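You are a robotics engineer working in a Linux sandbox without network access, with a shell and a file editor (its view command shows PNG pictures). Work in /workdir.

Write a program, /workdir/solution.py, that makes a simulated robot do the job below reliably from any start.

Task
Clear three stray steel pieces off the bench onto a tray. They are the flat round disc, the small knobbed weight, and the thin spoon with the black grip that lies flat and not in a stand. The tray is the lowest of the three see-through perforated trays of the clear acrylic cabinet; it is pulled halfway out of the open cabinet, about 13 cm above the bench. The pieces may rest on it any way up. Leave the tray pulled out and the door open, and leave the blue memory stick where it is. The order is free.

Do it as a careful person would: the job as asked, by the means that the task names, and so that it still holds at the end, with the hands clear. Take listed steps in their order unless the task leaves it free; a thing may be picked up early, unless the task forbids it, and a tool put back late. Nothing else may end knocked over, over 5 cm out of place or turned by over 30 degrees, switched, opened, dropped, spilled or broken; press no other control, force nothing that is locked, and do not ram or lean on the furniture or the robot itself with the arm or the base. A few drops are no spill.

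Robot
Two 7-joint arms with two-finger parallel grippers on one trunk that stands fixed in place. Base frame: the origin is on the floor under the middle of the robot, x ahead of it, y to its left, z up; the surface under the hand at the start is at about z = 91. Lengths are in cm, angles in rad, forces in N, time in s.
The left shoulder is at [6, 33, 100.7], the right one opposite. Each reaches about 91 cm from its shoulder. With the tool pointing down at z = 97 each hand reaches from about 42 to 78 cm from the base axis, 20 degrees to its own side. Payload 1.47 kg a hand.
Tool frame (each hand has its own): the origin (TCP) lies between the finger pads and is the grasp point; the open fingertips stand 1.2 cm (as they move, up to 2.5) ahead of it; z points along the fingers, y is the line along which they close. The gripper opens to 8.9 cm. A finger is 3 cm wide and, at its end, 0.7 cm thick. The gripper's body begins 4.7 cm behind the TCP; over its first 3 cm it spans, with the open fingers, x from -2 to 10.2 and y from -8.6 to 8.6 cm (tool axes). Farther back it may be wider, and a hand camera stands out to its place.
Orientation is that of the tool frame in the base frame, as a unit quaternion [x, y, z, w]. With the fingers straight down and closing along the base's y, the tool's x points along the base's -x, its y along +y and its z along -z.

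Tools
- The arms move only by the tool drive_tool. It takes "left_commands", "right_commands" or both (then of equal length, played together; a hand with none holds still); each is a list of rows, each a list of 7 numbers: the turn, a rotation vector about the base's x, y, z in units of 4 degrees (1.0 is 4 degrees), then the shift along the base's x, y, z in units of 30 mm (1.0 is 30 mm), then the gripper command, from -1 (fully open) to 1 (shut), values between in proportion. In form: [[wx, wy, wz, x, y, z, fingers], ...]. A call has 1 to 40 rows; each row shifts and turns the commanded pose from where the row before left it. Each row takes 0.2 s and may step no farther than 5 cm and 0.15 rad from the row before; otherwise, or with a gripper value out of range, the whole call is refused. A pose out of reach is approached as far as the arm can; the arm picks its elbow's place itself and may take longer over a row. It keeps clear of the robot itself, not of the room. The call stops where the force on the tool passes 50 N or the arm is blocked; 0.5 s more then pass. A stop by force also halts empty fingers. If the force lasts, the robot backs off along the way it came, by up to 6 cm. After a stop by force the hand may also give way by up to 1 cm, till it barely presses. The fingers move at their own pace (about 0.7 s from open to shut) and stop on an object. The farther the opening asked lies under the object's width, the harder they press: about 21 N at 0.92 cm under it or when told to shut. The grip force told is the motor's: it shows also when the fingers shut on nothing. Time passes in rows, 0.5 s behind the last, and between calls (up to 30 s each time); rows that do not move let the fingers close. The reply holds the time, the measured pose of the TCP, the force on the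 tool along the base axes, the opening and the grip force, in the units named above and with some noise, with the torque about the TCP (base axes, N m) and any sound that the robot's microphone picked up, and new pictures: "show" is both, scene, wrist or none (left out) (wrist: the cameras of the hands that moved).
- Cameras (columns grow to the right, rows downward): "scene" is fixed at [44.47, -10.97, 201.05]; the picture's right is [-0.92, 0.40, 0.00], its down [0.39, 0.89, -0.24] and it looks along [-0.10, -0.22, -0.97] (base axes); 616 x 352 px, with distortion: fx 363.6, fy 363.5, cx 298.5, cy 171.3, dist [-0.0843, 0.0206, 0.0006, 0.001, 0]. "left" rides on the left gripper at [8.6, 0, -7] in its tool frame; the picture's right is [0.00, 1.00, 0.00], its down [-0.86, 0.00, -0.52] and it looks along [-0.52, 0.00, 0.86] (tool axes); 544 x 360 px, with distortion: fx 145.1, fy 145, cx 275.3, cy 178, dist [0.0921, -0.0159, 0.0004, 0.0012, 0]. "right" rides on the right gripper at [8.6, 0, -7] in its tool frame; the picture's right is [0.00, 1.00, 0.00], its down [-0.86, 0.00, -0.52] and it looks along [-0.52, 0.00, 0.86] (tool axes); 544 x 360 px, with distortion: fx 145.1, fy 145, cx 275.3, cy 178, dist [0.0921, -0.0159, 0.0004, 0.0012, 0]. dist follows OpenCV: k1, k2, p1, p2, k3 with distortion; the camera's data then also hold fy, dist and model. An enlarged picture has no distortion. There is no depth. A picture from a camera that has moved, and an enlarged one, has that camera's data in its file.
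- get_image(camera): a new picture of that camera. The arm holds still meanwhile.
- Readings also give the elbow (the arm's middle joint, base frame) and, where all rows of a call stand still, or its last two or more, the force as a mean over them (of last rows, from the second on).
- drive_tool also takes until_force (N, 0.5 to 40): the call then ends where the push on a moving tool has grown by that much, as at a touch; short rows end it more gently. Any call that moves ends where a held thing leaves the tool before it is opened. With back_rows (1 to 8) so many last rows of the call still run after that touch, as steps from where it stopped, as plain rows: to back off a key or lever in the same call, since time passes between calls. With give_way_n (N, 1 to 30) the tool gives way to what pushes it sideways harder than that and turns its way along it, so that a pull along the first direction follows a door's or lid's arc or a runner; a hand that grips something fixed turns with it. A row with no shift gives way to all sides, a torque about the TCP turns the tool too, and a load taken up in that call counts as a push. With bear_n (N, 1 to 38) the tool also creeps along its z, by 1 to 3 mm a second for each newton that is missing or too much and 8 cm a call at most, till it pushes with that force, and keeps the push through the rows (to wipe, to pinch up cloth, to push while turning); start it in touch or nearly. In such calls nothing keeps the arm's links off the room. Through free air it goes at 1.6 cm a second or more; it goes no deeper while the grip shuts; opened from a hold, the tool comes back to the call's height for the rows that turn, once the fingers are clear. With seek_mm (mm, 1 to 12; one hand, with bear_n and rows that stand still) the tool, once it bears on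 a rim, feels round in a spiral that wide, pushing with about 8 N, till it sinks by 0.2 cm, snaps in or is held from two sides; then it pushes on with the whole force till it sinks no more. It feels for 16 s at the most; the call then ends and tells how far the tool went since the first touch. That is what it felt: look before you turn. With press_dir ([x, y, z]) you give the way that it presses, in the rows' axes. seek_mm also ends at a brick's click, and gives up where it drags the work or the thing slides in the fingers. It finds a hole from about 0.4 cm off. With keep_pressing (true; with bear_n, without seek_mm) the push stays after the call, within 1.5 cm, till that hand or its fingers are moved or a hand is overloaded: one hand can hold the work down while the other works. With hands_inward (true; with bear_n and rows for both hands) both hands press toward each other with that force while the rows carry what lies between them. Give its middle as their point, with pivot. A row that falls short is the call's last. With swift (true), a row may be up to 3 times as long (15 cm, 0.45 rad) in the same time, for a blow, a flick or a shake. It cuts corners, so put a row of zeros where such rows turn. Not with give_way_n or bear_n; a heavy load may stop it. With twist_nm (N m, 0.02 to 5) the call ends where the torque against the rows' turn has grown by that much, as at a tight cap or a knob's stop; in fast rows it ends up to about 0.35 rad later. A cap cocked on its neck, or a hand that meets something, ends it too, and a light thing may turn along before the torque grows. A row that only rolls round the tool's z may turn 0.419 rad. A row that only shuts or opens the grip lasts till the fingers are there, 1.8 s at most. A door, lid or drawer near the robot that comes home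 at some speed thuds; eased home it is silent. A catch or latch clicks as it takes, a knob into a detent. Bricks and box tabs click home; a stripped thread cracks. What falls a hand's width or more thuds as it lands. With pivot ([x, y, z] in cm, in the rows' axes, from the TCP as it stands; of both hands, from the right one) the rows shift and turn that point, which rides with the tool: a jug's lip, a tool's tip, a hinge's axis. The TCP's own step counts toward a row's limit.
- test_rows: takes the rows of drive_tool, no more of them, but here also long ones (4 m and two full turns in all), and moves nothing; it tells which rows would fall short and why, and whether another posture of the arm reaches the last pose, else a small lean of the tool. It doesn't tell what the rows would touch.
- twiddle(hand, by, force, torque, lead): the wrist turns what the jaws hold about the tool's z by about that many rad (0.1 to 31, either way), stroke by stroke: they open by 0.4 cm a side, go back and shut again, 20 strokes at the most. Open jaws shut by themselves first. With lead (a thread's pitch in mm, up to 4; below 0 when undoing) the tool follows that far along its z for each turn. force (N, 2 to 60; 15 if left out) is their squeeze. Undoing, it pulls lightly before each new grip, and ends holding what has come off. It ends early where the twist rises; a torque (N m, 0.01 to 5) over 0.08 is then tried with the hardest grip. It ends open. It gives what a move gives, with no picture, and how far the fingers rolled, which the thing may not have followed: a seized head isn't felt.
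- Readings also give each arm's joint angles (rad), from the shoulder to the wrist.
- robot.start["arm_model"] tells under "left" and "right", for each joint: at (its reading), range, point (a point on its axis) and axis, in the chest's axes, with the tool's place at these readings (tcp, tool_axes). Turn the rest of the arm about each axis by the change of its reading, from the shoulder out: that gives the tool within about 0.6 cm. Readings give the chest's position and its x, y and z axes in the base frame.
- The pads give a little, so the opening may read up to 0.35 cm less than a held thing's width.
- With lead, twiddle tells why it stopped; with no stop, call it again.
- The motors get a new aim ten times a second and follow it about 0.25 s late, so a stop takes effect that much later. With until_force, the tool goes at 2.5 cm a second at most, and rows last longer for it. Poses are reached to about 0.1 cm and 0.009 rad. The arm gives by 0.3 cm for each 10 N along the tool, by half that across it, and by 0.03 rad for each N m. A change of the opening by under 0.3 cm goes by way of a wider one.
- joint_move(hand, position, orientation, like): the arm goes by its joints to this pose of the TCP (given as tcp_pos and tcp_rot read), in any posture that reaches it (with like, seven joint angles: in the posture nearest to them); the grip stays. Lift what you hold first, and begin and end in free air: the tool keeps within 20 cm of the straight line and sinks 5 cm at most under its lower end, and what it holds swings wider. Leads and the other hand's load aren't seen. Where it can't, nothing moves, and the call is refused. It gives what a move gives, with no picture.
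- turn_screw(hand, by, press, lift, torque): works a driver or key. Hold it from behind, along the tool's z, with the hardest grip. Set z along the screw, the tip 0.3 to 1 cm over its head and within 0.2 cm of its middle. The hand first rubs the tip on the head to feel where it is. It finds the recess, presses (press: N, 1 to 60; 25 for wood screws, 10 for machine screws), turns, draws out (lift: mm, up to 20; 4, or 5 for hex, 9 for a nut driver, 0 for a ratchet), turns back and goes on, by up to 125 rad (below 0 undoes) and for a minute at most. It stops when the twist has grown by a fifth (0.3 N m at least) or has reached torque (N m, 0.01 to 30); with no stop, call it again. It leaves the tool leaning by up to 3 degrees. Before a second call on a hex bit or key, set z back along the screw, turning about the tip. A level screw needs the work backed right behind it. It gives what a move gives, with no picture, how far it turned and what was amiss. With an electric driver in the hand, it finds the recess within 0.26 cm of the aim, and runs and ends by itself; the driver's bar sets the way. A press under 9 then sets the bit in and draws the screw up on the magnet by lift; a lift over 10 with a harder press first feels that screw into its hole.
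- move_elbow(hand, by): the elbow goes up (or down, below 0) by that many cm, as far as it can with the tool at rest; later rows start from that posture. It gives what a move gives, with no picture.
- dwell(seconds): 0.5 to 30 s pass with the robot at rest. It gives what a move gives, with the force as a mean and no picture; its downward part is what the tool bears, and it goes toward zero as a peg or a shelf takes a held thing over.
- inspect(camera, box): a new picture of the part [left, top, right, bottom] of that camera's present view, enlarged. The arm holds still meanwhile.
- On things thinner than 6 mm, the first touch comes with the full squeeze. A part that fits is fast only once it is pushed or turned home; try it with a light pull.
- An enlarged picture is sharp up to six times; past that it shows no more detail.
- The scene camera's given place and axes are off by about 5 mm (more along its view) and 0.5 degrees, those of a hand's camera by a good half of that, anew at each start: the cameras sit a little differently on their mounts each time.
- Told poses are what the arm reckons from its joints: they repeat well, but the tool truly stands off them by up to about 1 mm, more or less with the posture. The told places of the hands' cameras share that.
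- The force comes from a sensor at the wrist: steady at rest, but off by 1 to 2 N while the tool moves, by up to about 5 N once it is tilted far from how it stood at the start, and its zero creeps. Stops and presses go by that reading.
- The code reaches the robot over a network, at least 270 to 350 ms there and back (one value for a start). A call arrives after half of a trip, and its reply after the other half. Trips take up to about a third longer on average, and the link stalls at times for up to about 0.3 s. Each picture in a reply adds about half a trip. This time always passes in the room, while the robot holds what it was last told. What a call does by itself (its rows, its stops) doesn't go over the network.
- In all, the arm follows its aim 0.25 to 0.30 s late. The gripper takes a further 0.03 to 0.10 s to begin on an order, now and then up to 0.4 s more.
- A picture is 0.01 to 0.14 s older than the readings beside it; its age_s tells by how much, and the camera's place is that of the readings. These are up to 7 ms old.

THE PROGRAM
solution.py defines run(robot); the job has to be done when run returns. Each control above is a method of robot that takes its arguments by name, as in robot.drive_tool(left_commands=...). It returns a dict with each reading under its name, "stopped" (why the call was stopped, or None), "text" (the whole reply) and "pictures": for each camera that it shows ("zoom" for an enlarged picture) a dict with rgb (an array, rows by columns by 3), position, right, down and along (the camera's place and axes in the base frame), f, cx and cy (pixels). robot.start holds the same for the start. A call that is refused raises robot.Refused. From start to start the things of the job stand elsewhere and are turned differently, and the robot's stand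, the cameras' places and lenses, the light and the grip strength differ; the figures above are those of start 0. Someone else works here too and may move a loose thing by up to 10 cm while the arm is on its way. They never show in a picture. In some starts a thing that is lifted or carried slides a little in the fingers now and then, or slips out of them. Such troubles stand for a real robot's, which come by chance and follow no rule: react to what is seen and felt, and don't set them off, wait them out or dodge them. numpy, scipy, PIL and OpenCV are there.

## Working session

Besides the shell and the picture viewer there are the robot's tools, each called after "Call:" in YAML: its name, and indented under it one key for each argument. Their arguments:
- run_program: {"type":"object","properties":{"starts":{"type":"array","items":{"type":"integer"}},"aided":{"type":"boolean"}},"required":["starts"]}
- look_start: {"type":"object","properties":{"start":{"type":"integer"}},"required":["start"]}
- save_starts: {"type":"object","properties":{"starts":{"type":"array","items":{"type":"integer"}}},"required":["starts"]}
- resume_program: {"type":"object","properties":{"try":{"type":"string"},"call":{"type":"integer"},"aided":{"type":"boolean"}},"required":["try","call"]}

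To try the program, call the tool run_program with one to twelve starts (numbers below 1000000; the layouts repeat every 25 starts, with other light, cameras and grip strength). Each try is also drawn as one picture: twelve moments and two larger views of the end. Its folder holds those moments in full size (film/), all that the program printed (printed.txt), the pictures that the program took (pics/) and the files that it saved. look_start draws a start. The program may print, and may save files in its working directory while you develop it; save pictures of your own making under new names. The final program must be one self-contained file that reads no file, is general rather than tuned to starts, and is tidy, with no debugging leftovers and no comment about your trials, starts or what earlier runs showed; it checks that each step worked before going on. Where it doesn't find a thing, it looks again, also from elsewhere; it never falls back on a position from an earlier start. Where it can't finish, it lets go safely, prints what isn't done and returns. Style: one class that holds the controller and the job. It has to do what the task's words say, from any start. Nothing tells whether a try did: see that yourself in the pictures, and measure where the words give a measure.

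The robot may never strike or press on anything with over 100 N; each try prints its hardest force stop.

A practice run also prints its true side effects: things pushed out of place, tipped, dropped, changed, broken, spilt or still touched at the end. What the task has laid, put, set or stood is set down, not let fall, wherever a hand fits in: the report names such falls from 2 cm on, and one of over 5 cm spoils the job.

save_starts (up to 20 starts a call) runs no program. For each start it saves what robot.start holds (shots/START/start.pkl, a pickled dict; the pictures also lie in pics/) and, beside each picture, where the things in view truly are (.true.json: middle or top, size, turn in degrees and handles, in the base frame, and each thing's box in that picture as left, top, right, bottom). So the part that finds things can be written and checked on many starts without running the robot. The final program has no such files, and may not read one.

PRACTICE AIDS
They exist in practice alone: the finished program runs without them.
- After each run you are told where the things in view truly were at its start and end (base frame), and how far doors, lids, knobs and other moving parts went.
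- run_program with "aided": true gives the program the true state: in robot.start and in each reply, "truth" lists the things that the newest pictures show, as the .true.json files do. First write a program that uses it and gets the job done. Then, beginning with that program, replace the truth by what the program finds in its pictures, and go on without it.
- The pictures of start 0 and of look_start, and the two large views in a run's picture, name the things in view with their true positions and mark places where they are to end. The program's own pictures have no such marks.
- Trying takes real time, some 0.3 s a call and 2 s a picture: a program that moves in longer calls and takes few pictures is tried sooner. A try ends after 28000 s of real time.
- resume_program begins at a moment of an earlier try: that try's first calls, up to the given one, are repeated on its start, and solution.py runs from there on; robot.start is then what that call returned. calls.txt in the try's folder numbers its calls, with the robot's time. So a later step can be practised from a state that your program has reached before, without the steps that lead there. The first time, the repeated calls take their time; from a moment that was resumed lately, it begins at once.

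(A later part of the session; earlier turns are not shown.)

```bash
cd /workdir; wc -l dev/p*.py; cat dev/build.sh; cat dev/p1_head.py
```

```text
  500 dev/p1_head.py
  191 dev/p2_arm.py
  640 dev/p3_job.py
   54 dev/p8_lay.py
  111 dev/p9_dev.py
   24 dev/plan1.py
   30 dev/plan2.py
 1550 total
#!/bin/bash
cd /workdir
cat dev/p1_head.py dev/p2_arm.py dev/p3_job.py > dev/sol.py
if [ "$1" = dev ]; then cat dev/sol.py dev/p9_dev.py > solution.py; elif [ "$1" = final ]; then cp dev/sol.py solution.py; fi
python dev/lint.py
"""Clear a steel disc, a knobbed weight and a spoon off the bench onto the pulled-out tray.

Lengths are in cm and angles in rad.  The tray frame has its origin on the floor under the
middle of the tray's front edge, x into the cabinet and y to the left.  A pose of a tool is
its TCP, its heading (where the hand camera stands out to) and its tilt (above 0 the
fingers lean toward the heading, with the camera on top), so the pads always stand upright.
"""
from collections import namedtuple
from contextlib import suppress
from functools import cache, partial
from itertools import combinations, product
from types import SimpleNamespace as Record

import cv2
import numpy as np
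from scipy.sparse.csgraph import dijkstra
from scipy.spatial.distance import cdist
from scipy.spatial.transform import Rotation

HANDS = ("left", "right")
OTHER = {"left": "right", "right": "left"}
PIECES = ("spoon", "disc", "weight")
UP = np.array([0.0, 0.0, 1.0])
LEVEL = 1 - UP

# The furniture, in the tray frame.
BENCH_Z = 91.0
BENCH_FRONT = -25.0
TRAY_Z = BENCH_Z + 13.2
TRAY_HALF_WIDTH = 17.7
TRAY_THICKNESS = 0.4
HOLE_RADIUS = 0.55
HOLES = np.array([(x, y + 5.8 * k, TRAY_Z - TRAY_THICKNESS / 2)
                  for x, y in ((4.2, -9.65), (10.62, -12.55)) for k in range(5)])
CABINET_FRONT = 16.2
CABINET_TOP = BENCH_Z + 51.0
CABINET_FEET = np.array([(18.2, -16.5, BENCH_Z + 0.5), (18.2, 16.5, BENCH_Z + 0.5)])
DOOR_FOOT = np.array([(14.6, -19.0, BENCH_Z + 0.5), (-21.4, -25.35, BENCH_Z + 0.5)])
SOLIDS = {
    "tray": ((0, -TRAY_HALF_WIDTH, TRAY_Z - TRAY_THICKNESS), (CABINET_FRONT, TRAY_HALF_WIDTH, TRAY_Z)),
    "tray lip": ((0, -16.2, TRAY_Z - 2), (0.7, 16.2, TRAY_Z)),
    "cabinet below the tray": ((CABINET_FRONT, -19, BENCH_Z), (55, 19, TRAY_Z)),
    "cabinet above the tray": ((CABINET_FRONT, -19, TRAY_Z + 9), (55, 19, CABINET_TOP)),
    "cabinet left side": ((CABINET_FRONT, 17, BENCH_Z), (55, 19, CABINET_TOP)),
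    "cabinet right side": ((CABINET_FRONT, -45, BENCH_Z), (55, -17, CABINET_TOP)),
    "pillar": ((-23, -70, 0), (90, -43, 250)),
    "back of the bench": ((28, 19, BENCH_Z), (90, 150, BENCH_Z + 25)),
    "balance": ((1, 57, BENCH_Z), (28, 72, BENCH_Z + 10)),
    "balance shield": ((0, 70, BENCH_Z), (28, 150, BENCH_Z + 40)),
}
SEARCH_AREA = ((-32, -24), (27, 72))
TRAY_SEARCH_AREA = ((-1, -19), (19, 19))
TRAY_FLOOR = ((2.0, -15.5), (30, 15.5))  # where a piece's middle must be to rest safely
FREE_TRAY_AREA = ((2.6, -14.8), (24, 14.8))
TRAY_SPOTS = list(product((5.3, 7.4, 9.5, 11.7, 13.9), np.arange(-12, 13.1, 2.5), [TRAY_Z]))
LANES = {"weight": -4.0, "disc": 3.0, "spoon": 12.0}  # side by side, filled from the door's side
# What a hand camera is aimed at to see the tray, and then the bench, and the tilt that is best for it.
LOOKOUTS = (((8, 1, TRAY_Z), 0.35), ((-8, 32, BENCH_Z + 10), 0.35), ((0, 4, BENCH_Z + 3), 1.0),
            ((-16, -2, BENCH_Z + 10), 0.35), ((12, 36, BENCH_Z + 8), 0.6), ((-16, 52, BENCH_Z + 10), 0.35))

# The pieces.  Each is a list of convex parts: "round" ones about z, as (height, radius)
# pairs, and "block" ones, as two corners.  The first part is the one to grip.
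WEIGHT_RADIUS = 1.08
PARTS = {
    "disc": [("round", ((-0.4, 2.5), (0.4, 2.5)))],
    "weight": [("round", ((-1.4, WEIGHT_RADIUS), (1.3, WEIGHT_RADIUS))),
               ("round", ((2.05, 0.62), (2.3, 0.77), (2.58, 0.62)))],
    "spoon": [("block", ((-0.5, -1.6, -1.4), (1.2, 1.6, 1.4))),
              ("block", ((-1.2, -1.6, -1.0), (-0.5, 1.6, 1.0))),
              ("block", ((1.2, -0.14, -0.14), (11.2, 0.14, 0.14)))],
}
RIM_POINTS = 32
# The ways a piece can rest: its turn from the above (a rotation vector in quarter turns), the spot on it
# that catches the eye, and how well mere clutter can match its outline.  A sighting's score is its lead over that.
RESTS = {
    "disc": {"flat": Record(turn=(0, 0, 0), spot=(0, 0, 0.7), clutter=0.4)},
    "weight": {"upright": Record(turn=(0, 0, 0), spot=(0, 0, 2.6), clutter=0.2),
               "lying": Record(turn=(0, 1, 0), spot=(2, 0, 1.4), clutter=0.26)},
    "spoon": {"flat": Record(turn=(0, 0, 0), spot=(0, 0, 1.8), clutter=0.5),
              "on edge": Record(turn=(1, 0, 0), spot=(0, 0, 2.1), clutter=0.55),
              "on end": Record(turn=(0, -1, 0), spot=(0, 0, 1.6), clutter=0.55)},
}
SURE_SCORE = 0.12
SURE_SCORE_ON_TRAY = 0.3  # what lies under the clear tray shows through it, and matches weakly at its height too
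# Where the pads can hold a piece, the best place first: its width there, the heights between which
# they bear on it, the hand's turn from its x, and how far along its x.
Hold = namedtuple("Hold", "width low high turn shift", defaults=(0.0, 0.0))
HOLDS = {
    ("disc", "flat"): [Hold(5.0, 0.0, 0.35)],
    ("weight", "upright"): [Hold(2.16, 0.0, 2.7), Hold(1.54, 2.7, 3.9)],
    ("weight", "lying"): [Hold(2.16, 0.0, 1.7), Hold(4.0, 0.0, 1.7, np.pi / 2, 0.6)],
    ("spoon", "flat"): [Hold(3.2, 0.0, 2.8), Hold(2.4, 1.7, 2.4, np.pi / 2)],
    ("spoon", "on edge"): [Hold(2.8, 0.0, 3.2), Hold(2.4, 1.9, 3.2, np.pi / 2)],
    ("spoon", "on end"): [Hold(3.2, 0.0, 2.4), Hold(2.8, 0.7, 2.4, np.pi / 2)],
}
TIP_ON_DISC = Hold(0.0, 0.7, 0.8, 0.0, -1.6)

# The robot.
FULL_OPENING = 8.88
PAD_HALF_WIDTH = 1.5
FINGER_SPHERES = 32
UPPER_SPHERES = 10
STRETCHED_ELBOW = 0.55
JOINT_LEVERS = np.array([55, 55, 40, 45, 25, 30, 11])  # about how far a turn of each joint moves the arm
TRUNK = np.array([(-5.0, 0.0, z, 4.5) for z in range(76, 150, 5)] + [(-5.0, y, 150.0, 9.0) for y in (-7, 0, 7)])

# The handling.
TILTS = np.radians([-52, -45, -30, -15, 0, 15, 30, 45, 55, 63, 70, 75, 81])
HEADINGS = np.radians(np.arange(-180, 180, 15))
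FINGER_ROOMS = (2.8, 1.2)  # by so much the fingers open wider than a piece: as a rule, and in a tight place
APPROACH = 9.0  # the straight way along the fingers to a piece
LIFT = 0.7  # the straight way up that comes before drawing back
HOVER = {"spoon": 4.2, "disc": 3.0, "weight": 3.0}  # a carried piece's height above the tray
EASY_COST = 1.5  # a plan this good is taken without weighing the other pieces
HARD_COST = 6.0  # from a plan this bad on, less plain holds are weighed too
LOOK_DISTANCE = 20.0
ROUNDS = 14

TOP_VIEW_SCALE = 10  # pixels per cm


def unit(vectors):
    return vectors / np.maximum(np.linalg.norm(vectors, axis=-1, keepdims=True), 1e-9)


def wrap(angle):
    return (angle + np.pi) % (2 * np.pi) - np.pi


def bearing(angle):
    """The level unit vector(s) in that direction."""
    return np.stack([np.cos(angle), np.sin(angle), np.zeros_like(angle, dtype=float)], -1)


def azimuth(vectors):
    return np.arctan2(vectors[..., 1], vectors[..., 0])


def about_z(angle):
    """The matrix (or matrices) of a turn about the vertical."""
    ahead = bearing(angle)
    return np.stack([ahead, bearing(angle + np.pi / 2), np.broadcast_to(UP, ahead.shape)], -1)


def tip_length(opening):
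    """How far the fingertips stand ahead of the TCP: they swing on 5.5 cm links."""
    return np.sqrt(5.5 ** 2 - (opening / 2 - 0.9) ** 2) - 2.97


def project(view, points):
    """Pixels (column, row) of points in a picture."""
    rays = np.asarray(points) - view["position"]
    depth = np.maximum(rays @ view["along"], 1e-3)
    x, y = rays @ view["right"] / depth, rays @ view["down"] / depth
    if "dist" in view:
        k1, k2, p1, p2, k3 = view["dist"]
        r2 = np.minimum(x * x + y * y, 5.0)
        gain = 1 + r2 * (k1 + r2 * (k2 + r2 * k3))
        x, y = (x * gain + 2 * p1 * x * y + p2 * (r2 + 2 * x * x),
                y * gain + 2 * p2 * x * y + p1 * (r2 + 2 * y * y))
    return np.stack([view["cx"] + view["f"] * x, view["cy"] + view.get("fy", view["f"]) * y], -1)


def sample(image, pixels):
    """Values of an image between its pixels; 0 outside it."""
    values = cv2.remap(image, pixels.reshape(len(pixels), -1, 2).astype(np.float32), None, cv2.INTER_LINEAR)
    return values.reshape(pixels.shape[:-1] + image.shape[2:])


def blur(image, sigma):
    return cv2.GaussianBlur(image, (0, 0), sigma)


def grey(view):
    if "grey" not in view:
        view["grey"] = view["rgb"].astype(np.float32).mean(axis=2)
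    return view["grey"]


def edge_energy(view):
    """The squared gradient of the log brightness, without soft shading: its size, and a vector at twice its angle."""
    if "energy" not in view:
        image = np.log(grey(view) + 15)
        image = blur(image, 0.7) - blur(image, 4)
        x, y = (view.get("clear", 1) * cv2.Scharr(image, -1, *order) / 32 for order in ((1, 0), (0, 1)))
        view["energy"] = x * x + y * y, np.dstack([x * x - y * y, 2 * x * y])
    return view["energy"]


def edge_field(view, sigma):
    """Edges as doubled-angle vectors, near 1 in size for all that stand out of the grain."""
    if ("edges", sigma) not in view:
        size, vectors = edge_energy(view)
        grain = max(9 * float(np.percentile(np.r_[0, size[size > 1e-12][::7]], 40)), 0.01 ** 2)
        view["edges", sigma] = blur(vectors / (blur(size, 1) + grain)[..., None], sigma)
    return view["edges", sigma]


def peaks(image, area, spacing, count):
    """Pixels (column, row) of the highest local maxima within an area."""
    rows, columns = np.nonzero(area & (image == cv2.dilate(image, np.ones((spacing, spacing)))))
    best = np.argsort(-image[rows, columns])[:count]
    return np.column_stack([columns[best], rows[best]])


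def on_level(view, pixels, z):
    """Where the rays through pixels of an undistorted picture meet the height z."""
    offsets = (np.asarray(pixels, float) - (view["cx"], view["cy"])) / view["f"]
    rays = view["along"] + offsets[..., :1] * view["right"] + offsets[..., 1:] * view["down"]
    return view["position"] + rays * (z - view["position"][2]) / np.minimum(rays[..., 2:], -0.05)


def ring_response(view, radius):
    """How well a circle of that many pixels' radius is drawn round each pixel."""
    half = int(radius) + 3
    rows, columns = np.mgrid[-half:half + 1, -half:half + 1]
    ring = np.exp(-(np.hypot(rows, columns) - radius) ** 2)
    kernel = ring / ring.sum() * np.exp(2j * np.arctan2(rows, columns))
    field = edge_field(view, 0.8)
    return cv2.filter2D(field[..., 0], -1, kernel.real) + cv2.filter2D(field[..., 1], -1, kernel.imag)


# An outline is an array (n, 2, 3): points on a thing's edges, and the edges' directions there.

def line_outline(start, end, count):
    start, end = np.asarray(start, float), np.asarray(end, float)
    points = start + (np.arange(count)[:, None] + 0.5) / count * (end - start)
    return np.stack([points, np.broadcast_to(unit(end - start), points.shape)], 1)


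def circle_outline(centre, radius, count, axis=UP):
    first = unit(np.cross(axis, UP if abs(axis[2]) < 0.9 else (1.0, 0.0, 0.0)))
    angles = np.arange(count)[:, None] * 2 * np.pi / count
    spokes = np.cos(angles) * first + np.sin(angles) * np.cross(axis, first)
    return np.stack([centre + radius * spokes, np.cross(axis, spokes)], 1)


def placed(outline, origin, yaw):
    """An outline turned about the vertical and then shifted."""
    return outline @ about_z(yaw).T + np.array([origin, np.zeros(3)])


def tray_outline(origin, yaw):
    z, half = TRAY_Z - TRAY_THICKNESS / 2, TRAY_HALF_WIDTH
    parts = [circle_outline(hole, HOLE_RADIUS, 10) for hole in HOLES]
    parts += [line_outline((0, side, z), (CABINET_FRONT - 3, side, z), 25) for side in (-half, half)]
    parts += [circle_outline(foot, 0.8, 15) for foot in CABINET_FEET]
    parts += [line_outline((0, -half, z), (0, half, z), 50), line_outline(*DOOR_FOOT, 30)]
    return placed(np.concatenate(parts), origin, yaw)


def finger_outline(opening):
    """The pads' edges that the hand camera sees against the background, in the tool frame."""
    tip, x, lines = tip_length(opening) - 0.15, PAD_HALF_WIDTH + 0.1, []
    for side in (-1, 1):
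        inner, outer = side * (opening / 2 + 0.07), side * (opening / 2 + 0.69)
        lines += [line_outline((x, inner, tip - 0.1), (x, outer, tip - 0.1), 10),
                  line_outline((x - 0.4, inner, tip), (0.4 - x, inner, tip), 20),
                  line_outline((-x, inner, tip - 0.4), (-x, inner, tip - 3.5), 12),
                  line_outline((x, outer, tip - 0.3), (x, outer, tip - 1.4), 12)]
    return np.concatenate(lines)


@cache
def piece_parts(kind, rest):
    """The corners of each part of a piece that rests that way on z = 0."""
    parts = []
    for form, numbers in PARTS[kind]:
        if form == "round":
            parts.append(np.concatenate([circle_outline(z * UP, r, RIM_POINTS)[:, 0] for z, r in numbers]))
        else:
            parts.append(np.array(list(product(*zip(*numbers)))))
    parts = [Rotation.from_rotvec(np.multiply(RESTS[kind][rest].turn, np.pi / 2)).apply(p) for p in parts]
    return [p - min(q[:, 2].min() for q in parts) * UP for p in parts]


def piece_points(piece):
    """Points spread over a piece, where it is."""
    parts = [part[::max(len(part) // 16, 1)] for part in piece_parts(piece.kind, piece.rest)]
    spines = [np.linspace(part.min(axis=0), part.max(axis=0), 7) for part in parts if np.ptp(part, axis=0).max() > 6]
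    return np.concatenate(parts + spines) @ about_z(piece.yaw).T + piece.origin


def middle(piece):
    points = piece_points(piece)
    return (points.min(axis=0) + points.max(axis=0)) / 2


def is_up(piece):
    """Whether a piece lies at the height of the tray."""
    return piece.origin[2] > TRAY_Z - 1


def is_same(piece, other):
    return piece.kind == other.kind and np.linalg.norm(piece.origin - other.origin) < 2.0


def is_round(kind, rest):
    """Whether a piece looks the same however it is turned about the vertical."""
    return kind != "spoon" and rest != "lying"


def piece_outline(kind, rest, eye, origin, yaw):
    """The silhouettes of a piece's parts, and the rims of their round ends, as far as eye sees them."""
    parts = [part @ about_z(yaw).T + origin for part in piece_parts(kind, rest)]
    sight = unit(origin - eye)
    across = np.linalg.svd(sight[None])[2][1:].T * np.linalg.norm(origin - eye)

    def flat(points):
        return ((points - eye) @ across / ((points - eye) @ sight)[:, None]).astype(np.float32)

    hulls = [part[cv2.convexHull(flat(part), returnPoints=False)[:, 0]] for part in parts]
    depths = [part.mean(axis=0) @ sight for part in parts]
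    outlines = []
    for (form, _), part, hull, depth in zip(PARTS[kind], parts, hulls, depths):
        rims = [part[:RIM_POINTS], part[-RIM_POINTS:]] if form == "round" else []
        covers = [flat(other) for other, far in zip(hulls, depths) if other is not hull and (far < depth or not rims)]
        for loop in [hull] + [rim for rim in rims if rim.mean(axis=0) @ sight < depth]:
            loop = np.vstack([loop, loop[0]])
            run_up = np.r_[0, np.cumsum(np.linalg.norm(np.diff(flat(loop), axis=0), axis=1))]
            count = int(np.clip(5 * run_up[-1], 12, 48))
            marks = (np.arange(count) + 0.5) * run_up[-1] / count
            points = np.column_stack([np.interp(marks, run_up, c) for c in loop.T])
            outline = np.stack([points, unit(np.diff(loop, axis=0))[np.searchsorted(run_up, marks) - 1]], 1)
            for cover in covers:
                inward = unit(np.roll(cover, -1, axis=0) - cover) @ ((0, 1), (-1, 0))
                outline = outline[((flat(outline[:, 0])[:, None] - cover) * inward).sum(axis=2).min(axis=1) < 0.02]
            outlines.append(outline)
    return np.concatenate(outlines)


def lying_weight_outline(eye, origin, yaw):
    """A lying weight's flanks mirror the bench and vanish; its back mirrors the room, in stripes from end to end."""
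    _, aside, above = (eye - origin) @ about_z(yaw)
    facing = np.arctan2(aside, above) + np.linspace(-1.1, 1.1, 5)
    back = facing[2] / 2 + np.linspace(-0.8, 0.8, 5)
    bands = ((np.linspace(-1.15, 1.05, 5), WEIGHT_RADIUS, back, 0), ((-1.45, 1.35), WEIGHT_RADIUS, back, 1),
             ((1.6, 1.8), 0.4, facing[::2], 0), ((2.05, 2.58), 0.7, facing, 1))
    x, radius, angle, crosswise = np.array([(x, radius, angle, crosswise) for places, radius, angles, crosswise in bands
                                            for x, angle in product(places, angles)]).T
    points = np.column_stack([x, radius * np.sin(angle), WEIGHT_RADIUS + radius * np.cos(angle)])
    directions = np.column_stack([1 - crosswise, crosswise * np.cos(angle), -crosswise * np.sin(angle)])
    return placed(np.stack([points, directions], 1), origin, yaw)


def outline_support(view, outline, shifts, sigma):
    """How clearly (-1 to 1) an outline's edges show, for each of some shifts."""
    points = outline[:, 0] + np.reshape(shifts, (-1, 1, 3))
    pixels = project(view, points)
    x, y = unit(project(view, points[0] + 0.01 * outline[:, 1]) - pixels[0]).T
    return np.einsum("spk,kp->sp", sample(edge_field(view, sigma), pixels), [y * y - x * x, -2 * x * y]).mean(axis=1)


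def fit_outline(view, outline_at, origin, yaw, reach, swing=0.0):
    """Shift (level, by up to reach) and turn (by up to swing) an outline onto a picture's edges."""
    points = outline_at(origin, yaw)[:, 0]
    pixel = np.linalg.norm(points.mean(axis=0) - view["position"]) / view["f"]
    lever = np.linalg.norm((points - origin)[:, :2], axis=1).max()
    stride = 2.0 ** np.ceil(np.log2(max(reach / pixel / 14, swing * lever / pixel / 10, 1.0)))
    while True:
        step = stride * pixel
        ticks = step * np.arange(-np.ceil(reach / step), np.ceil(reach / step) + 1)
        shifts = np.array([(x, y, 0.0) for x in ticks for y in ticks])
        turns = np.ceil(swing * lever / step)
        yaws = yaw + step / lever * np.arange(-turns, turns + 1)
        scores = np.array([outline_support(view, outline_at(origin, a), shifts, max(0.6 * stride, 0.8)) for a in yaws])
        row, column = np.unravel_index(scores.argmax(), scores.shape)
        origin, yaw = origin + shifts[column], yaws[row]
        if stride <= 0.5:
            return Record(score=float(scores.max()), origin=origin, yaw=yaw)
        reach, swing, stride = 1.4 * step, min(swing, 0.9 * step / lever), stride / 2


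def lens(view):
    """The matrix that takes a ray to its pixel, for an undistorted picture."""
    scaling = np.array([(view["f"], 0, view["cx"]), (0, view["f"], view["cy"]), (0, 0, 1)])
    return scaling @ [view["right"], view["down"], view["along"]]


def top_view(whole, tiles, centre, span):
    """Join enlarged pictures from one place into one that looks straight down on the level round a centre."""
    position, size = whole["position"], 2 * span * TOP_VIEW_SCALE
    view = dict(position=position, right=np.array([1.0, 0, 0]), down=np.array([0, -1.0, 0]), along=-UP,
                f=TOP_VIEW_SCALE * (position[2] - centre[2]), cx=0.0, cy=0.0, level=centre[2])
    view["cx"], view["cy"] = size / 2 - project(view, centre)
    ticks = np.arange(size) / TOP_VIEW_SCALE - span
    coordinates = np.broadcast_arrays(centre[0] + ticks, centre[1] - ticks[:, None], centre[2])
    view["ground"] = ground = np.stack(coordinates, -1, dtype=np.float32)
    plain = sample(grey(whole), project(whole, ground[::4, ::4]))
    total, weights = np.zeros_like(ground), np.zeros((size, size), np.float32)
    for tile in tiles:
        fade = np.outer(*(np.interp(range(n), (1, 41, n - 42, n - 2), (0, 40, 40, 0)) for n in tile["rgb"].shape[:2]))
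        patch, weight = (cv2.warpPerspective(np.float32(image), lens(view) @ np.linalg.inv(lens(tile)), (size, size))
                         for image in (tile["rgb"], fade))
        weight *= ground @ np.float32(tile["along"]) > position @ tile["along"]
        shared = (weight[::4, ::4] > 0) & (plain > 0)
        if shared.any():
            exposure = np.percentile(plain[shared], 75) / np.percentile(patch[::4, ::4][shared].mean(axis=1), 75)
            patch *= (exposure * weight)[..., None]
            total += patch
            weights += weight
    total /= np.maximum(weights, 1e-6)[..., None]
    return dict(view, rgb=total, clear=cv2.erode(weights, np.ones((9, 9))) > 0)


def covered_by(view, spheres):
    """The pixels of a top view that look at any of the spheres, but for the camera's own."""
    rays = unit(view["ground"][::3, ::3] - view["position"]).astype(np.float32)
    covered = np.zeros(rays.shape[:2], np.uint8)
    for *centre, radius in spheres:
        sight = np.float32(centre - view["position"])
        if sight @ sight > (radius + 3) ** 2:
            covered |= rays @ sight > np.sqrt(sight @ sight - radius ** 2)
    return cv2.resize(covered, view["clear"].shape, interpolation=cv2.INTER_NEAREST) > 0


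def camera_error(view, tcp, tool, opening):
    """How far a hand camera sits off its told place, in the tool frame, judged by the fingers in view."""
    view = dict(view, grey=np.minimum(grey(view), 90))
    outline = finger_outline(opening) @ tool.T + np.array([tcp, np.zeros(3)])
    shift = np.zeros(3)
    for step, count in ((0.2, 5), (0.08, 3), (0.03, 3)):
        shifts = shift + step * np.array(list(product(range(-count, count + 1), repeat=3)))
        scores = outline_support(view, outline, shifts, max(0.8, 7 * step))
        shift = shifts[scores.argmax()]
    return -shift @ tool if scores.max() > 0.6 else np.zeros(3)


def find_tray(view):
    """The best match of the tray anywhere in a top view: its outline is tried at every turn, all over a grid."""
    stride, margin = 5, 70
    grid = view["ground"][::stride, ::stride] * LEVEL
    outline, yaws = tray_outline(np.zeros(3), 0.0), np.radians(np.arange(-99, 100, 1.5))
    fields = {}
    for z in set(outline[:, 0, 2]):
        field = sample(edge_field(view, stride / 2), project(view, grid + z * UP))
        fields[z] = [np.pad(part - blur(part, 3), margin) for part in cv2.split(field)]
    scores = np.zeros((len(yaws), *grid.shape[:2]), np.float32)
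    for score, yaw in zip(scores, yaws):
        for point, (x, y, _) in placed(outline, np.zeros(3), yaw) * (1, -1, 1):
            column, row = margin + np.rint(point[:2] * TOP_VIEW_SCALE / stride).astype(int)
            for part, share in zip(fields[point[2]], (y * y - x * x, -2 * x * y)):
                score += float(share) * part[row:row + len(grid), column:column + len(grid)]
    fits = [fit_outline(view, tray_outline, grid[row, column], yaws[scores[:, row, column].argmax()], 1.0, 0.02)
            for column, row in peaks(scores.max(axis=0), True, 5, 20)]
    return max(fits, key=lambda fit: fit.score)


def piece_cue(view, kind):
    """A map of a top view that reaches about 1 at what is round, dark or glittering like that piece."""
    if kind == "disc":
        height = view["position"][2] - view["level"]
        return ring_response(view, 2.45 * TOP_VIEW_SCALE * height / (height - 0.7)) / 0.4
    if kind == "spoon":
        around = cv2.morphologyEx(blur(grey(view), 2), cv2.MORPH_CLOSE, np.ones((7 * TOP_VIEW_SCALE,) * 2))
        return blur(view["clear"] * (1 - (grey(view) + 15) / (around + 15)), 0.7 * TOP_VIEW_SCALE) / 0.45
    size, vectors = (blur(image, 2.5) for image in edge_energy(view))
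    glitter = blur(np.sqrt(np.maximum(size - np.linalg.norm(vectors, axis=2), 0)), 0.5 * TOP_VIEW_SCALE)
    return (glitter - blur(glitter, 1.5 * TOP_VIEW_SCALE)) / 0.03


def fit_piece(view, kind, rest, pixel):
    """The best match of a piece that rests that way and catches the eye at that pixel."""
    model, eye = RESTS[kind][rest], view["position"]
    outline_at = partial(lying_weight_outline, eye) if rest == "lying" else partial(piece_outline, kind, rest, eye)
    spot = on_level(view, pixel, view["level"] + model.spot[2])
    yaws, swing = ([0.0], 0.0) if is_round(kind, rest) else (np.arange(6) * np.pi / 3, np.pi / 6)
    fits = [fit_outline(view, outline_at, spot - about_z(yaw) @ model.spot, yaw, 1.2, swing) for yaw in yaws]
    fit = max(fits, key=lambda fit: fit.score)
    piece = Record(kind=kind, rest=rest, origin=fit.origin, yaw=fit.yaw, score=fit.score - model.clutter)
    if kind == "weight":  # so small that corners of other things match it, but those have edges round them
        around = np.stack([circle_outline(middle(piece), radius, 32)[:, 0] for radius in (3.2, 3.8)])
        piece.score -= 0.5 * np.linalg.norm(sample(edge_field(view, 0.8), project(view, around)), axis=-1).mean()
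    return piece


def find_pieces(view, kind, area, expected):
    """The likeliest places of a piece within an area of a top view: what catches the eye, and where it is expected."""
    if kind not in view:
        view[kind] = piece_cue(view, kind), {}
    cue, fits = view[kind]
    pixels = [tuple(pixel) for pixel in peaks(cue, area & (cue > 0.8), 25, 5)]
    if expected:
        pixels.append(tuple(project(view, expected.origin + about_z(expected.yaw) @ RESTS[kind][expected.rest].spot)))
    for pixel in set(pixels) - set(fits):
        fits[pixel] = max((fit_piece(view, kind, rest, pixel) for rest in RESTS[kind]), key=lambda fit: fit.score)
    return [fits[pixel] for pixel in pixels if fits[pixel].score > 0]


def find_stick(view, area):
    """Points over the blue memory stick and its plug, or None."""
    red, green, blue = np.moveaxis(blur(view["rgb"], 1.5), 2, 0)
    coloured = area & (blue > 1.35 * red + 10) & (blue > 1.05 * green)
    for contour in cv2.findContours(coloured.astype(np.uint8), cv2.RETR_EXTERNAL, cv2.CHAIN_APPROX_SIMPLE)[0]:
        if 6 < cv2.contourArea(contour) / TOP_VIEW_SCALE ** 2 < 25:
            centre, sides, angle = cv2.minAreaRect(contour)
            along = bearing(np.radians(90 * (sides[1] > sides[0]) - angle))
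            corners = np.array(list(product(np.linspace(-4, 4, 5), (-1.1, 1.1), (-0.6, 0.6))))
            return on_level(view, centre, BENCH_Z + 0.6) + corners @ [along, np.cross(UP, along), UP]
    return None
```

```bash
cd /workdir; cat dev/p2_arm.py
```

```text
def tool_axes(poses):
    """The tool's axes at a pose, as the columns of a matrix (or of several)."""
    heading, tilt = poses[..., 3], poses[..., 4]
    ahead, cos, sin = bearing(heading), np.cos(tilt)[..., None], np.sin(tilt)[..., None]
    return np.stack([cos * ahead + sin * UP, bearing(heading - np.pi / 2), sin * ahead - cos * UP], -1)


def pose_of(tcp, axes):
    heading, tilt = np.arctan2(axes[..., 0, 1], -axes[..., 1, 1]), np.arctan2(axes[..., 2, 0], -axes[..., 2, 2])
    return np.concatenate([tcp, np.stack([heading, tilt], -1)], -1)


def shifted(poses, up=0.0, back=0.0):
    """Poses raised, and drawn back along the fingers."""
    poses = np.array(poses)
    poses[..., :3] += np.multiply.outer(up, UP) - back * tool_axes(poses)[..., 2]
    return poses


def arm_model(start, hand):
    model, chest = start["arm_model"][hand], np.array(start["chest axes"])
    axes = unit(np.array(model["axis"]) @ chest)
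    points = np.vstack([model["point"], model["tcp"]]) @ chest + start["chest position"]
    column = as_spheres(points[0] + np.outer((-21, -14, -7, 0), UP), 8.0)
    return Record(at=np.array(model["at"]), range=np.array(model["range"]), axes=axes, sense=np.sign(axes[0, 2]),
                  cross=np.cross(np.eye(3), axes[:, None]), links=np.diff(points, axis=0), shoulder=points[0],
                  tool=(np.array(model["tool_axes"]) @ chest).T, column=column)


def forward(arm, angles):
    """The TCP, the tool's axes and each joint's point and axis, for postures (n, 7)."""
    angles = np.atleast_2d(angles) - arm.at
    sin, versine = np.sin(angles)[..., None, None], (1 - np.cos(angles))[..., None, None]
    turns = np.eye(3) + sin * arm.cross + versine * (arm.cross @ arm.cross)
    for joint in range(1, 7):
        turns[:, joint] = turns[:, joint - 1] @ turns[:, joint]
    links = np.einsum("njab,jb->nja", turns, arm.links)
    ends = arm.shoulder + np.cumsum(links, axis=1)
    return Record(tcp=ends[:, 6], tool=turns[:, 6] @ arm.tool, points=ends - links,
                  axes=np.einsum("njab,jb->nja", turns, arm.axes))


def inverse(arm, angles, poses, steps, ease=1.0):
    """Move postures to poses by the least joint motion, as the robot does; also tells the misses."""
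    angles, tcp, tool = np.array(angles, float), poses[:, :3], tool_axes(poses)
    for _ in range(steps):
        now = forward(arm, angles)
        miss = np.hstack([tcp - now.tcp, 30 * Rotation.from_matrix(tool @ now.tool.mT).as_rotvec()])
        jacobian = np.concatenate([np.cross(now.axes, now.tcp[:, None] - now.points), 30 * now.axes], -1)
        eased = jacobian.mT * ease
        move = (eased.mT @ np.linalg.solve(eased @ jacobian + 0.5 * np.eye(6), miss[..., None]))[..., 0]
        angles += move / np.maximum(1, np.abs(move).max(axis=1, keepdims=True) / 0.3)
    return angles, np.linalg.norm(miss, axis=1)


def joint_room(arm, angles):
    """How far each posture is from a joint's end or from a stretched elbow."""
    room = np.minimum(angles - arm.range[:, 0], arm.range[:, 1] - angles).min(axis=-1)
    return np.minimum(room, angles[..., 3] - STRETCHED_ELBOW)


def plain_postures(arm, poses, twist=0.0):
    """Elbow-up postures for poses (n), with the upper arm twisted so, and their joint room (below 0: none)."""
    fingers = tool_axes(poses)[..., 2]
    aim = azimuth(poses[:, :3] - 25 * fingers - arm.shoulder)
    lean = np.arcsin(np.sum(fingers * bearing(aim), axis=1))
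    seeds = np.column_stack(np.broadcast_arrays(aim - twist, -0.3, twist, 1.6, 0.0, 1.8 - lean, aim - poses[:, 3]))
    seeds[:, ::2] *= arm.sense
    angles, miss = inverse(arm, seeds, poses, 18, ease=(1, 1, 0.03, 1, 1, 1, 1))
    angles = wrap(angles)
    return angles, np.where(miss < 0.05, joint_room(arm, angles), -1.0)


# Bodies are arrays (..., 4) of spheres: x, y, z and radius.

@cache
def hand_spheres(opening):
    """The hand in the tool frame; the first FINGER_SPHERES are its fingers."""
    tip, half = tip_length(opening), opening / 2
    one_side = [(x, half + 0.35, tip - z, 0.45) for x in (-1.2, 0, 1.2) for z in (0.35, 1.6, 2.8, 4.0)]
    one_side += [(x, half + 0.65, tip - z, 0.75) for x in (-0.6, 0.6) for z in (1.5, 3.0)]
    one_side += [(x, half + 1.0, tip - 4.6, 1.0) for x in (-0.7, 0.7)]
    one_side += [(0, half + 2.5, tip - 6.0, 1.4), (0, half + 3.9, tip - 7.4, 1.0)]
    one_side += [(x, y, -5.7, 1.2) for x in (-1.0, 1.0) for y in (0.8, 2.4, 4.0)]
    for z in (-7.0, -8.5, -10.0, -12.0, -14.0):
        radius = np.interp(z, (-14.5, -4.7), (3.9, 2.1))
        one_side += [(0, share * (5.5 - radius), z, radius) for share in (0.33, 1.0)]
    one_side += [(0, 4.3, -16.3, 1.3), (-5.1, 1.2, -8.45, 0.5), (-5.1, 1.2, -11.4, 0.5)]
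    one_side += [(x, 0.9, z, 0.6) for x, z in ((9.38, -7.0), (10.3, -8.36), (7.98, -7.83), (8.92, -9.2))]
    spheres = [(x, side * y, z, r) for x, y, z, r in one_side for side in (-1, 1)]
    spheres += [(0, 0, z, 4.1) for z in (-16.5, -19.5, -22.5, -25.5)]
    return np.array(spheres + [(-3.7, 0, -9.9, 1.85), (6.0, 0, -10.3, 1.2), (9.15, 0, -8.1, 1.4)])


def as_spheres(points, radius):
    return np.concatenate([points, np.broadcast_to(radius, points.shape[:-1] + (1,))], -1)


def moved(spheres, origins, axes):
    """A body at poses (...): (..., spheres, 4)."""
    return as_spheres(spheres[..., :3] @ axes.mT + origins[..., None, :], spheres[..., 3:])


def lowest(spheres):
    return (spheres[..., 2] - spheres[..., 3]).min(axis=-1)


def arm_spheres(arm, angles):
    """The links in postures (n): (n, spheres, 4).  The first UPPER_SPHERES reach to the elbow."""
    now = forward(arm, angles)
    shoulder, upper, elbow, wrist = (now.points[:, k] for k in (1, 2, 3, 4))
    back = -arm.sense * now.axes[:, 4]
    spheres = [(shoulder + share * (upper - shoulder), 5.5) for share in (0.45, 0.65)]
    joints = [(0.77 * shoulder + 0.23 * upper, 1), (elbow, 3),
              (0.5 * elbow + 0.35 * upper + 0.15 * shoulder, 3), ((elbow + wrist + 23 * back) / 2, 3)]
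    spheres += [(point + side * now.axes[:, joint], 5.5) for point, joint in joints for side in (-4, 4)]
    spheres += [(wrist + length * back, 5.0) for length in (23, 18, 13)]
    spheres += [(wrist + length * back + side * now.axes[:, 5], 4.8) for length in (6, 0) for side in (-3, 3)]
    return np.stack([as_spheres(centres, radius) for centres, radius in spheres], 1)


def whole_arm_spheres(arm, angles, opening=FULL_OPENING):
    now = forward(arm, angles)
    return np.concatenate([arm_spheres(arm, angles), moved(hand_spheres(opening), now.tcp, now.tool)], 1)


def box(origin, yaw, low, high):
    """An upright box between two corners of a turned frame: centre, half sizes and yaw."""
    low, high = np.asarray(low, float), np.asarray(high, float)
    return np.r_[origin + about_z(yaw) @ (low + high) / 2, (high - low) / 2, yaw]


def box_round(points):
    """The smallest upright box round some points."""
    (x, y), (length, width), angle = cv2.minAreaRect(points[:, :2].astype(np.float32))
    low, high = points[:, 2].min(), points[:, 2].max()
    return np.array([x, y, (low + high) / 2, length / 2, width / 2, (high - low) / 2, np.radians(angle)])


def clearance(spheres, boxes):
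    """The least gap between each body (..., spheres, 4) and any of the boxes."""
    gap = np.full(spheres.shape[:-2], np.inf)
    for item in boxes:
        beyond = np.abs((spheres[..., :3] - item[:3]) @ about_z(item[6])) - item[3:6]
        distance = np.sqrt(np.einsum("...i,...i", *[np.maximum(beyond, 0)] * 2))
        gap = np.minimum(gap, (distance - spheres[..., 3]).min(axis=-1))
    return gap


def separation(spheres, others):
    """The least gap between each body (..., spheres, 4) and one other body."""
    distance = cdist(spheres[..., :3].reshape(-1, 3), others[:, :3]) - others[:, 3]
    return (distance.min(axis=1).reshape(spheres.shape[:-1]) - spheres[..., 3]).min(axis=-1)


def shortfall(value, least, wanted):
    """A cost that is 0 from the wanted value up, 1 at the least value and endless below that."""
    return np.where(value < least, np.inf, (np.maximum(wanted - value, 0) / (wanted - least)) ** 2)


def laden_hand(plan):
    """The hand with the piece that it has hold of, in the tool frame."""
    carried = as_spheres((piece_points(plan.piece) - plan.grasp[:3]) @ tool_axes(plan.grasp), 0.0)
    return np.vstack([hand_spheres(plan.width), carried])


def grasp_poses(piece, hold):
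    """Poses at which the pads have that hold of a piece, as low as the hand's body allows."""
    pad = np.array(list(product(np.linspace(-1, 1, 16) * PAD_HALF_WIDTH, [0], np.linspace(0, -2.2, 12))))
    pad[:, 2] += tip_length(hold.width)
    sides = product(HEADINGS, [0.0]) if is_round(piece.kind, piece.rest) else product([piece.yaw], (0.0, np.pi))
    sides = [(piece.origin + hold.shift * bearing(yaw), wrap(yaw + hold.turn + flip)) for yaw, flip in sides]
    deep, shallow = np.interp((0.14, 0.65), (0, 1), (hold.low, hold.high))
    poses = []
    for tilt in TILTS:
        axes = tool_axes(np.array([0, 0, 0, 0, tilt]))
        ahead, _, above = axes @ pad.T
        body = moved(hand_spheres(hold.width)[FINGER_SPHERES:], np.zeros(3), axes)
        height = max(deep - 0.08 - above.min(), 0.4 - lowest(body))
        if height + above.min() < shallow:
            offset = ahead[height + above < hold.high].mean()
            poses += [(*(spot + height * UP - offset * bearing(heading)), heading, tilt) for spot, heading in sides]
    return np.array(poses)


def grips(piece):
    """The holds of a piece, each with an opening of the fingers on the way to it; the plainest first."""
    options = [(hold, hold.width + room) for room in FINGER_ROOMS for hold in HOLDS[piece.kind, piece.rest]]
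    return options + [(TIP_ON_DISC, 0.0)] if piece.kind == "disc" and not is_up(piece) else options
```

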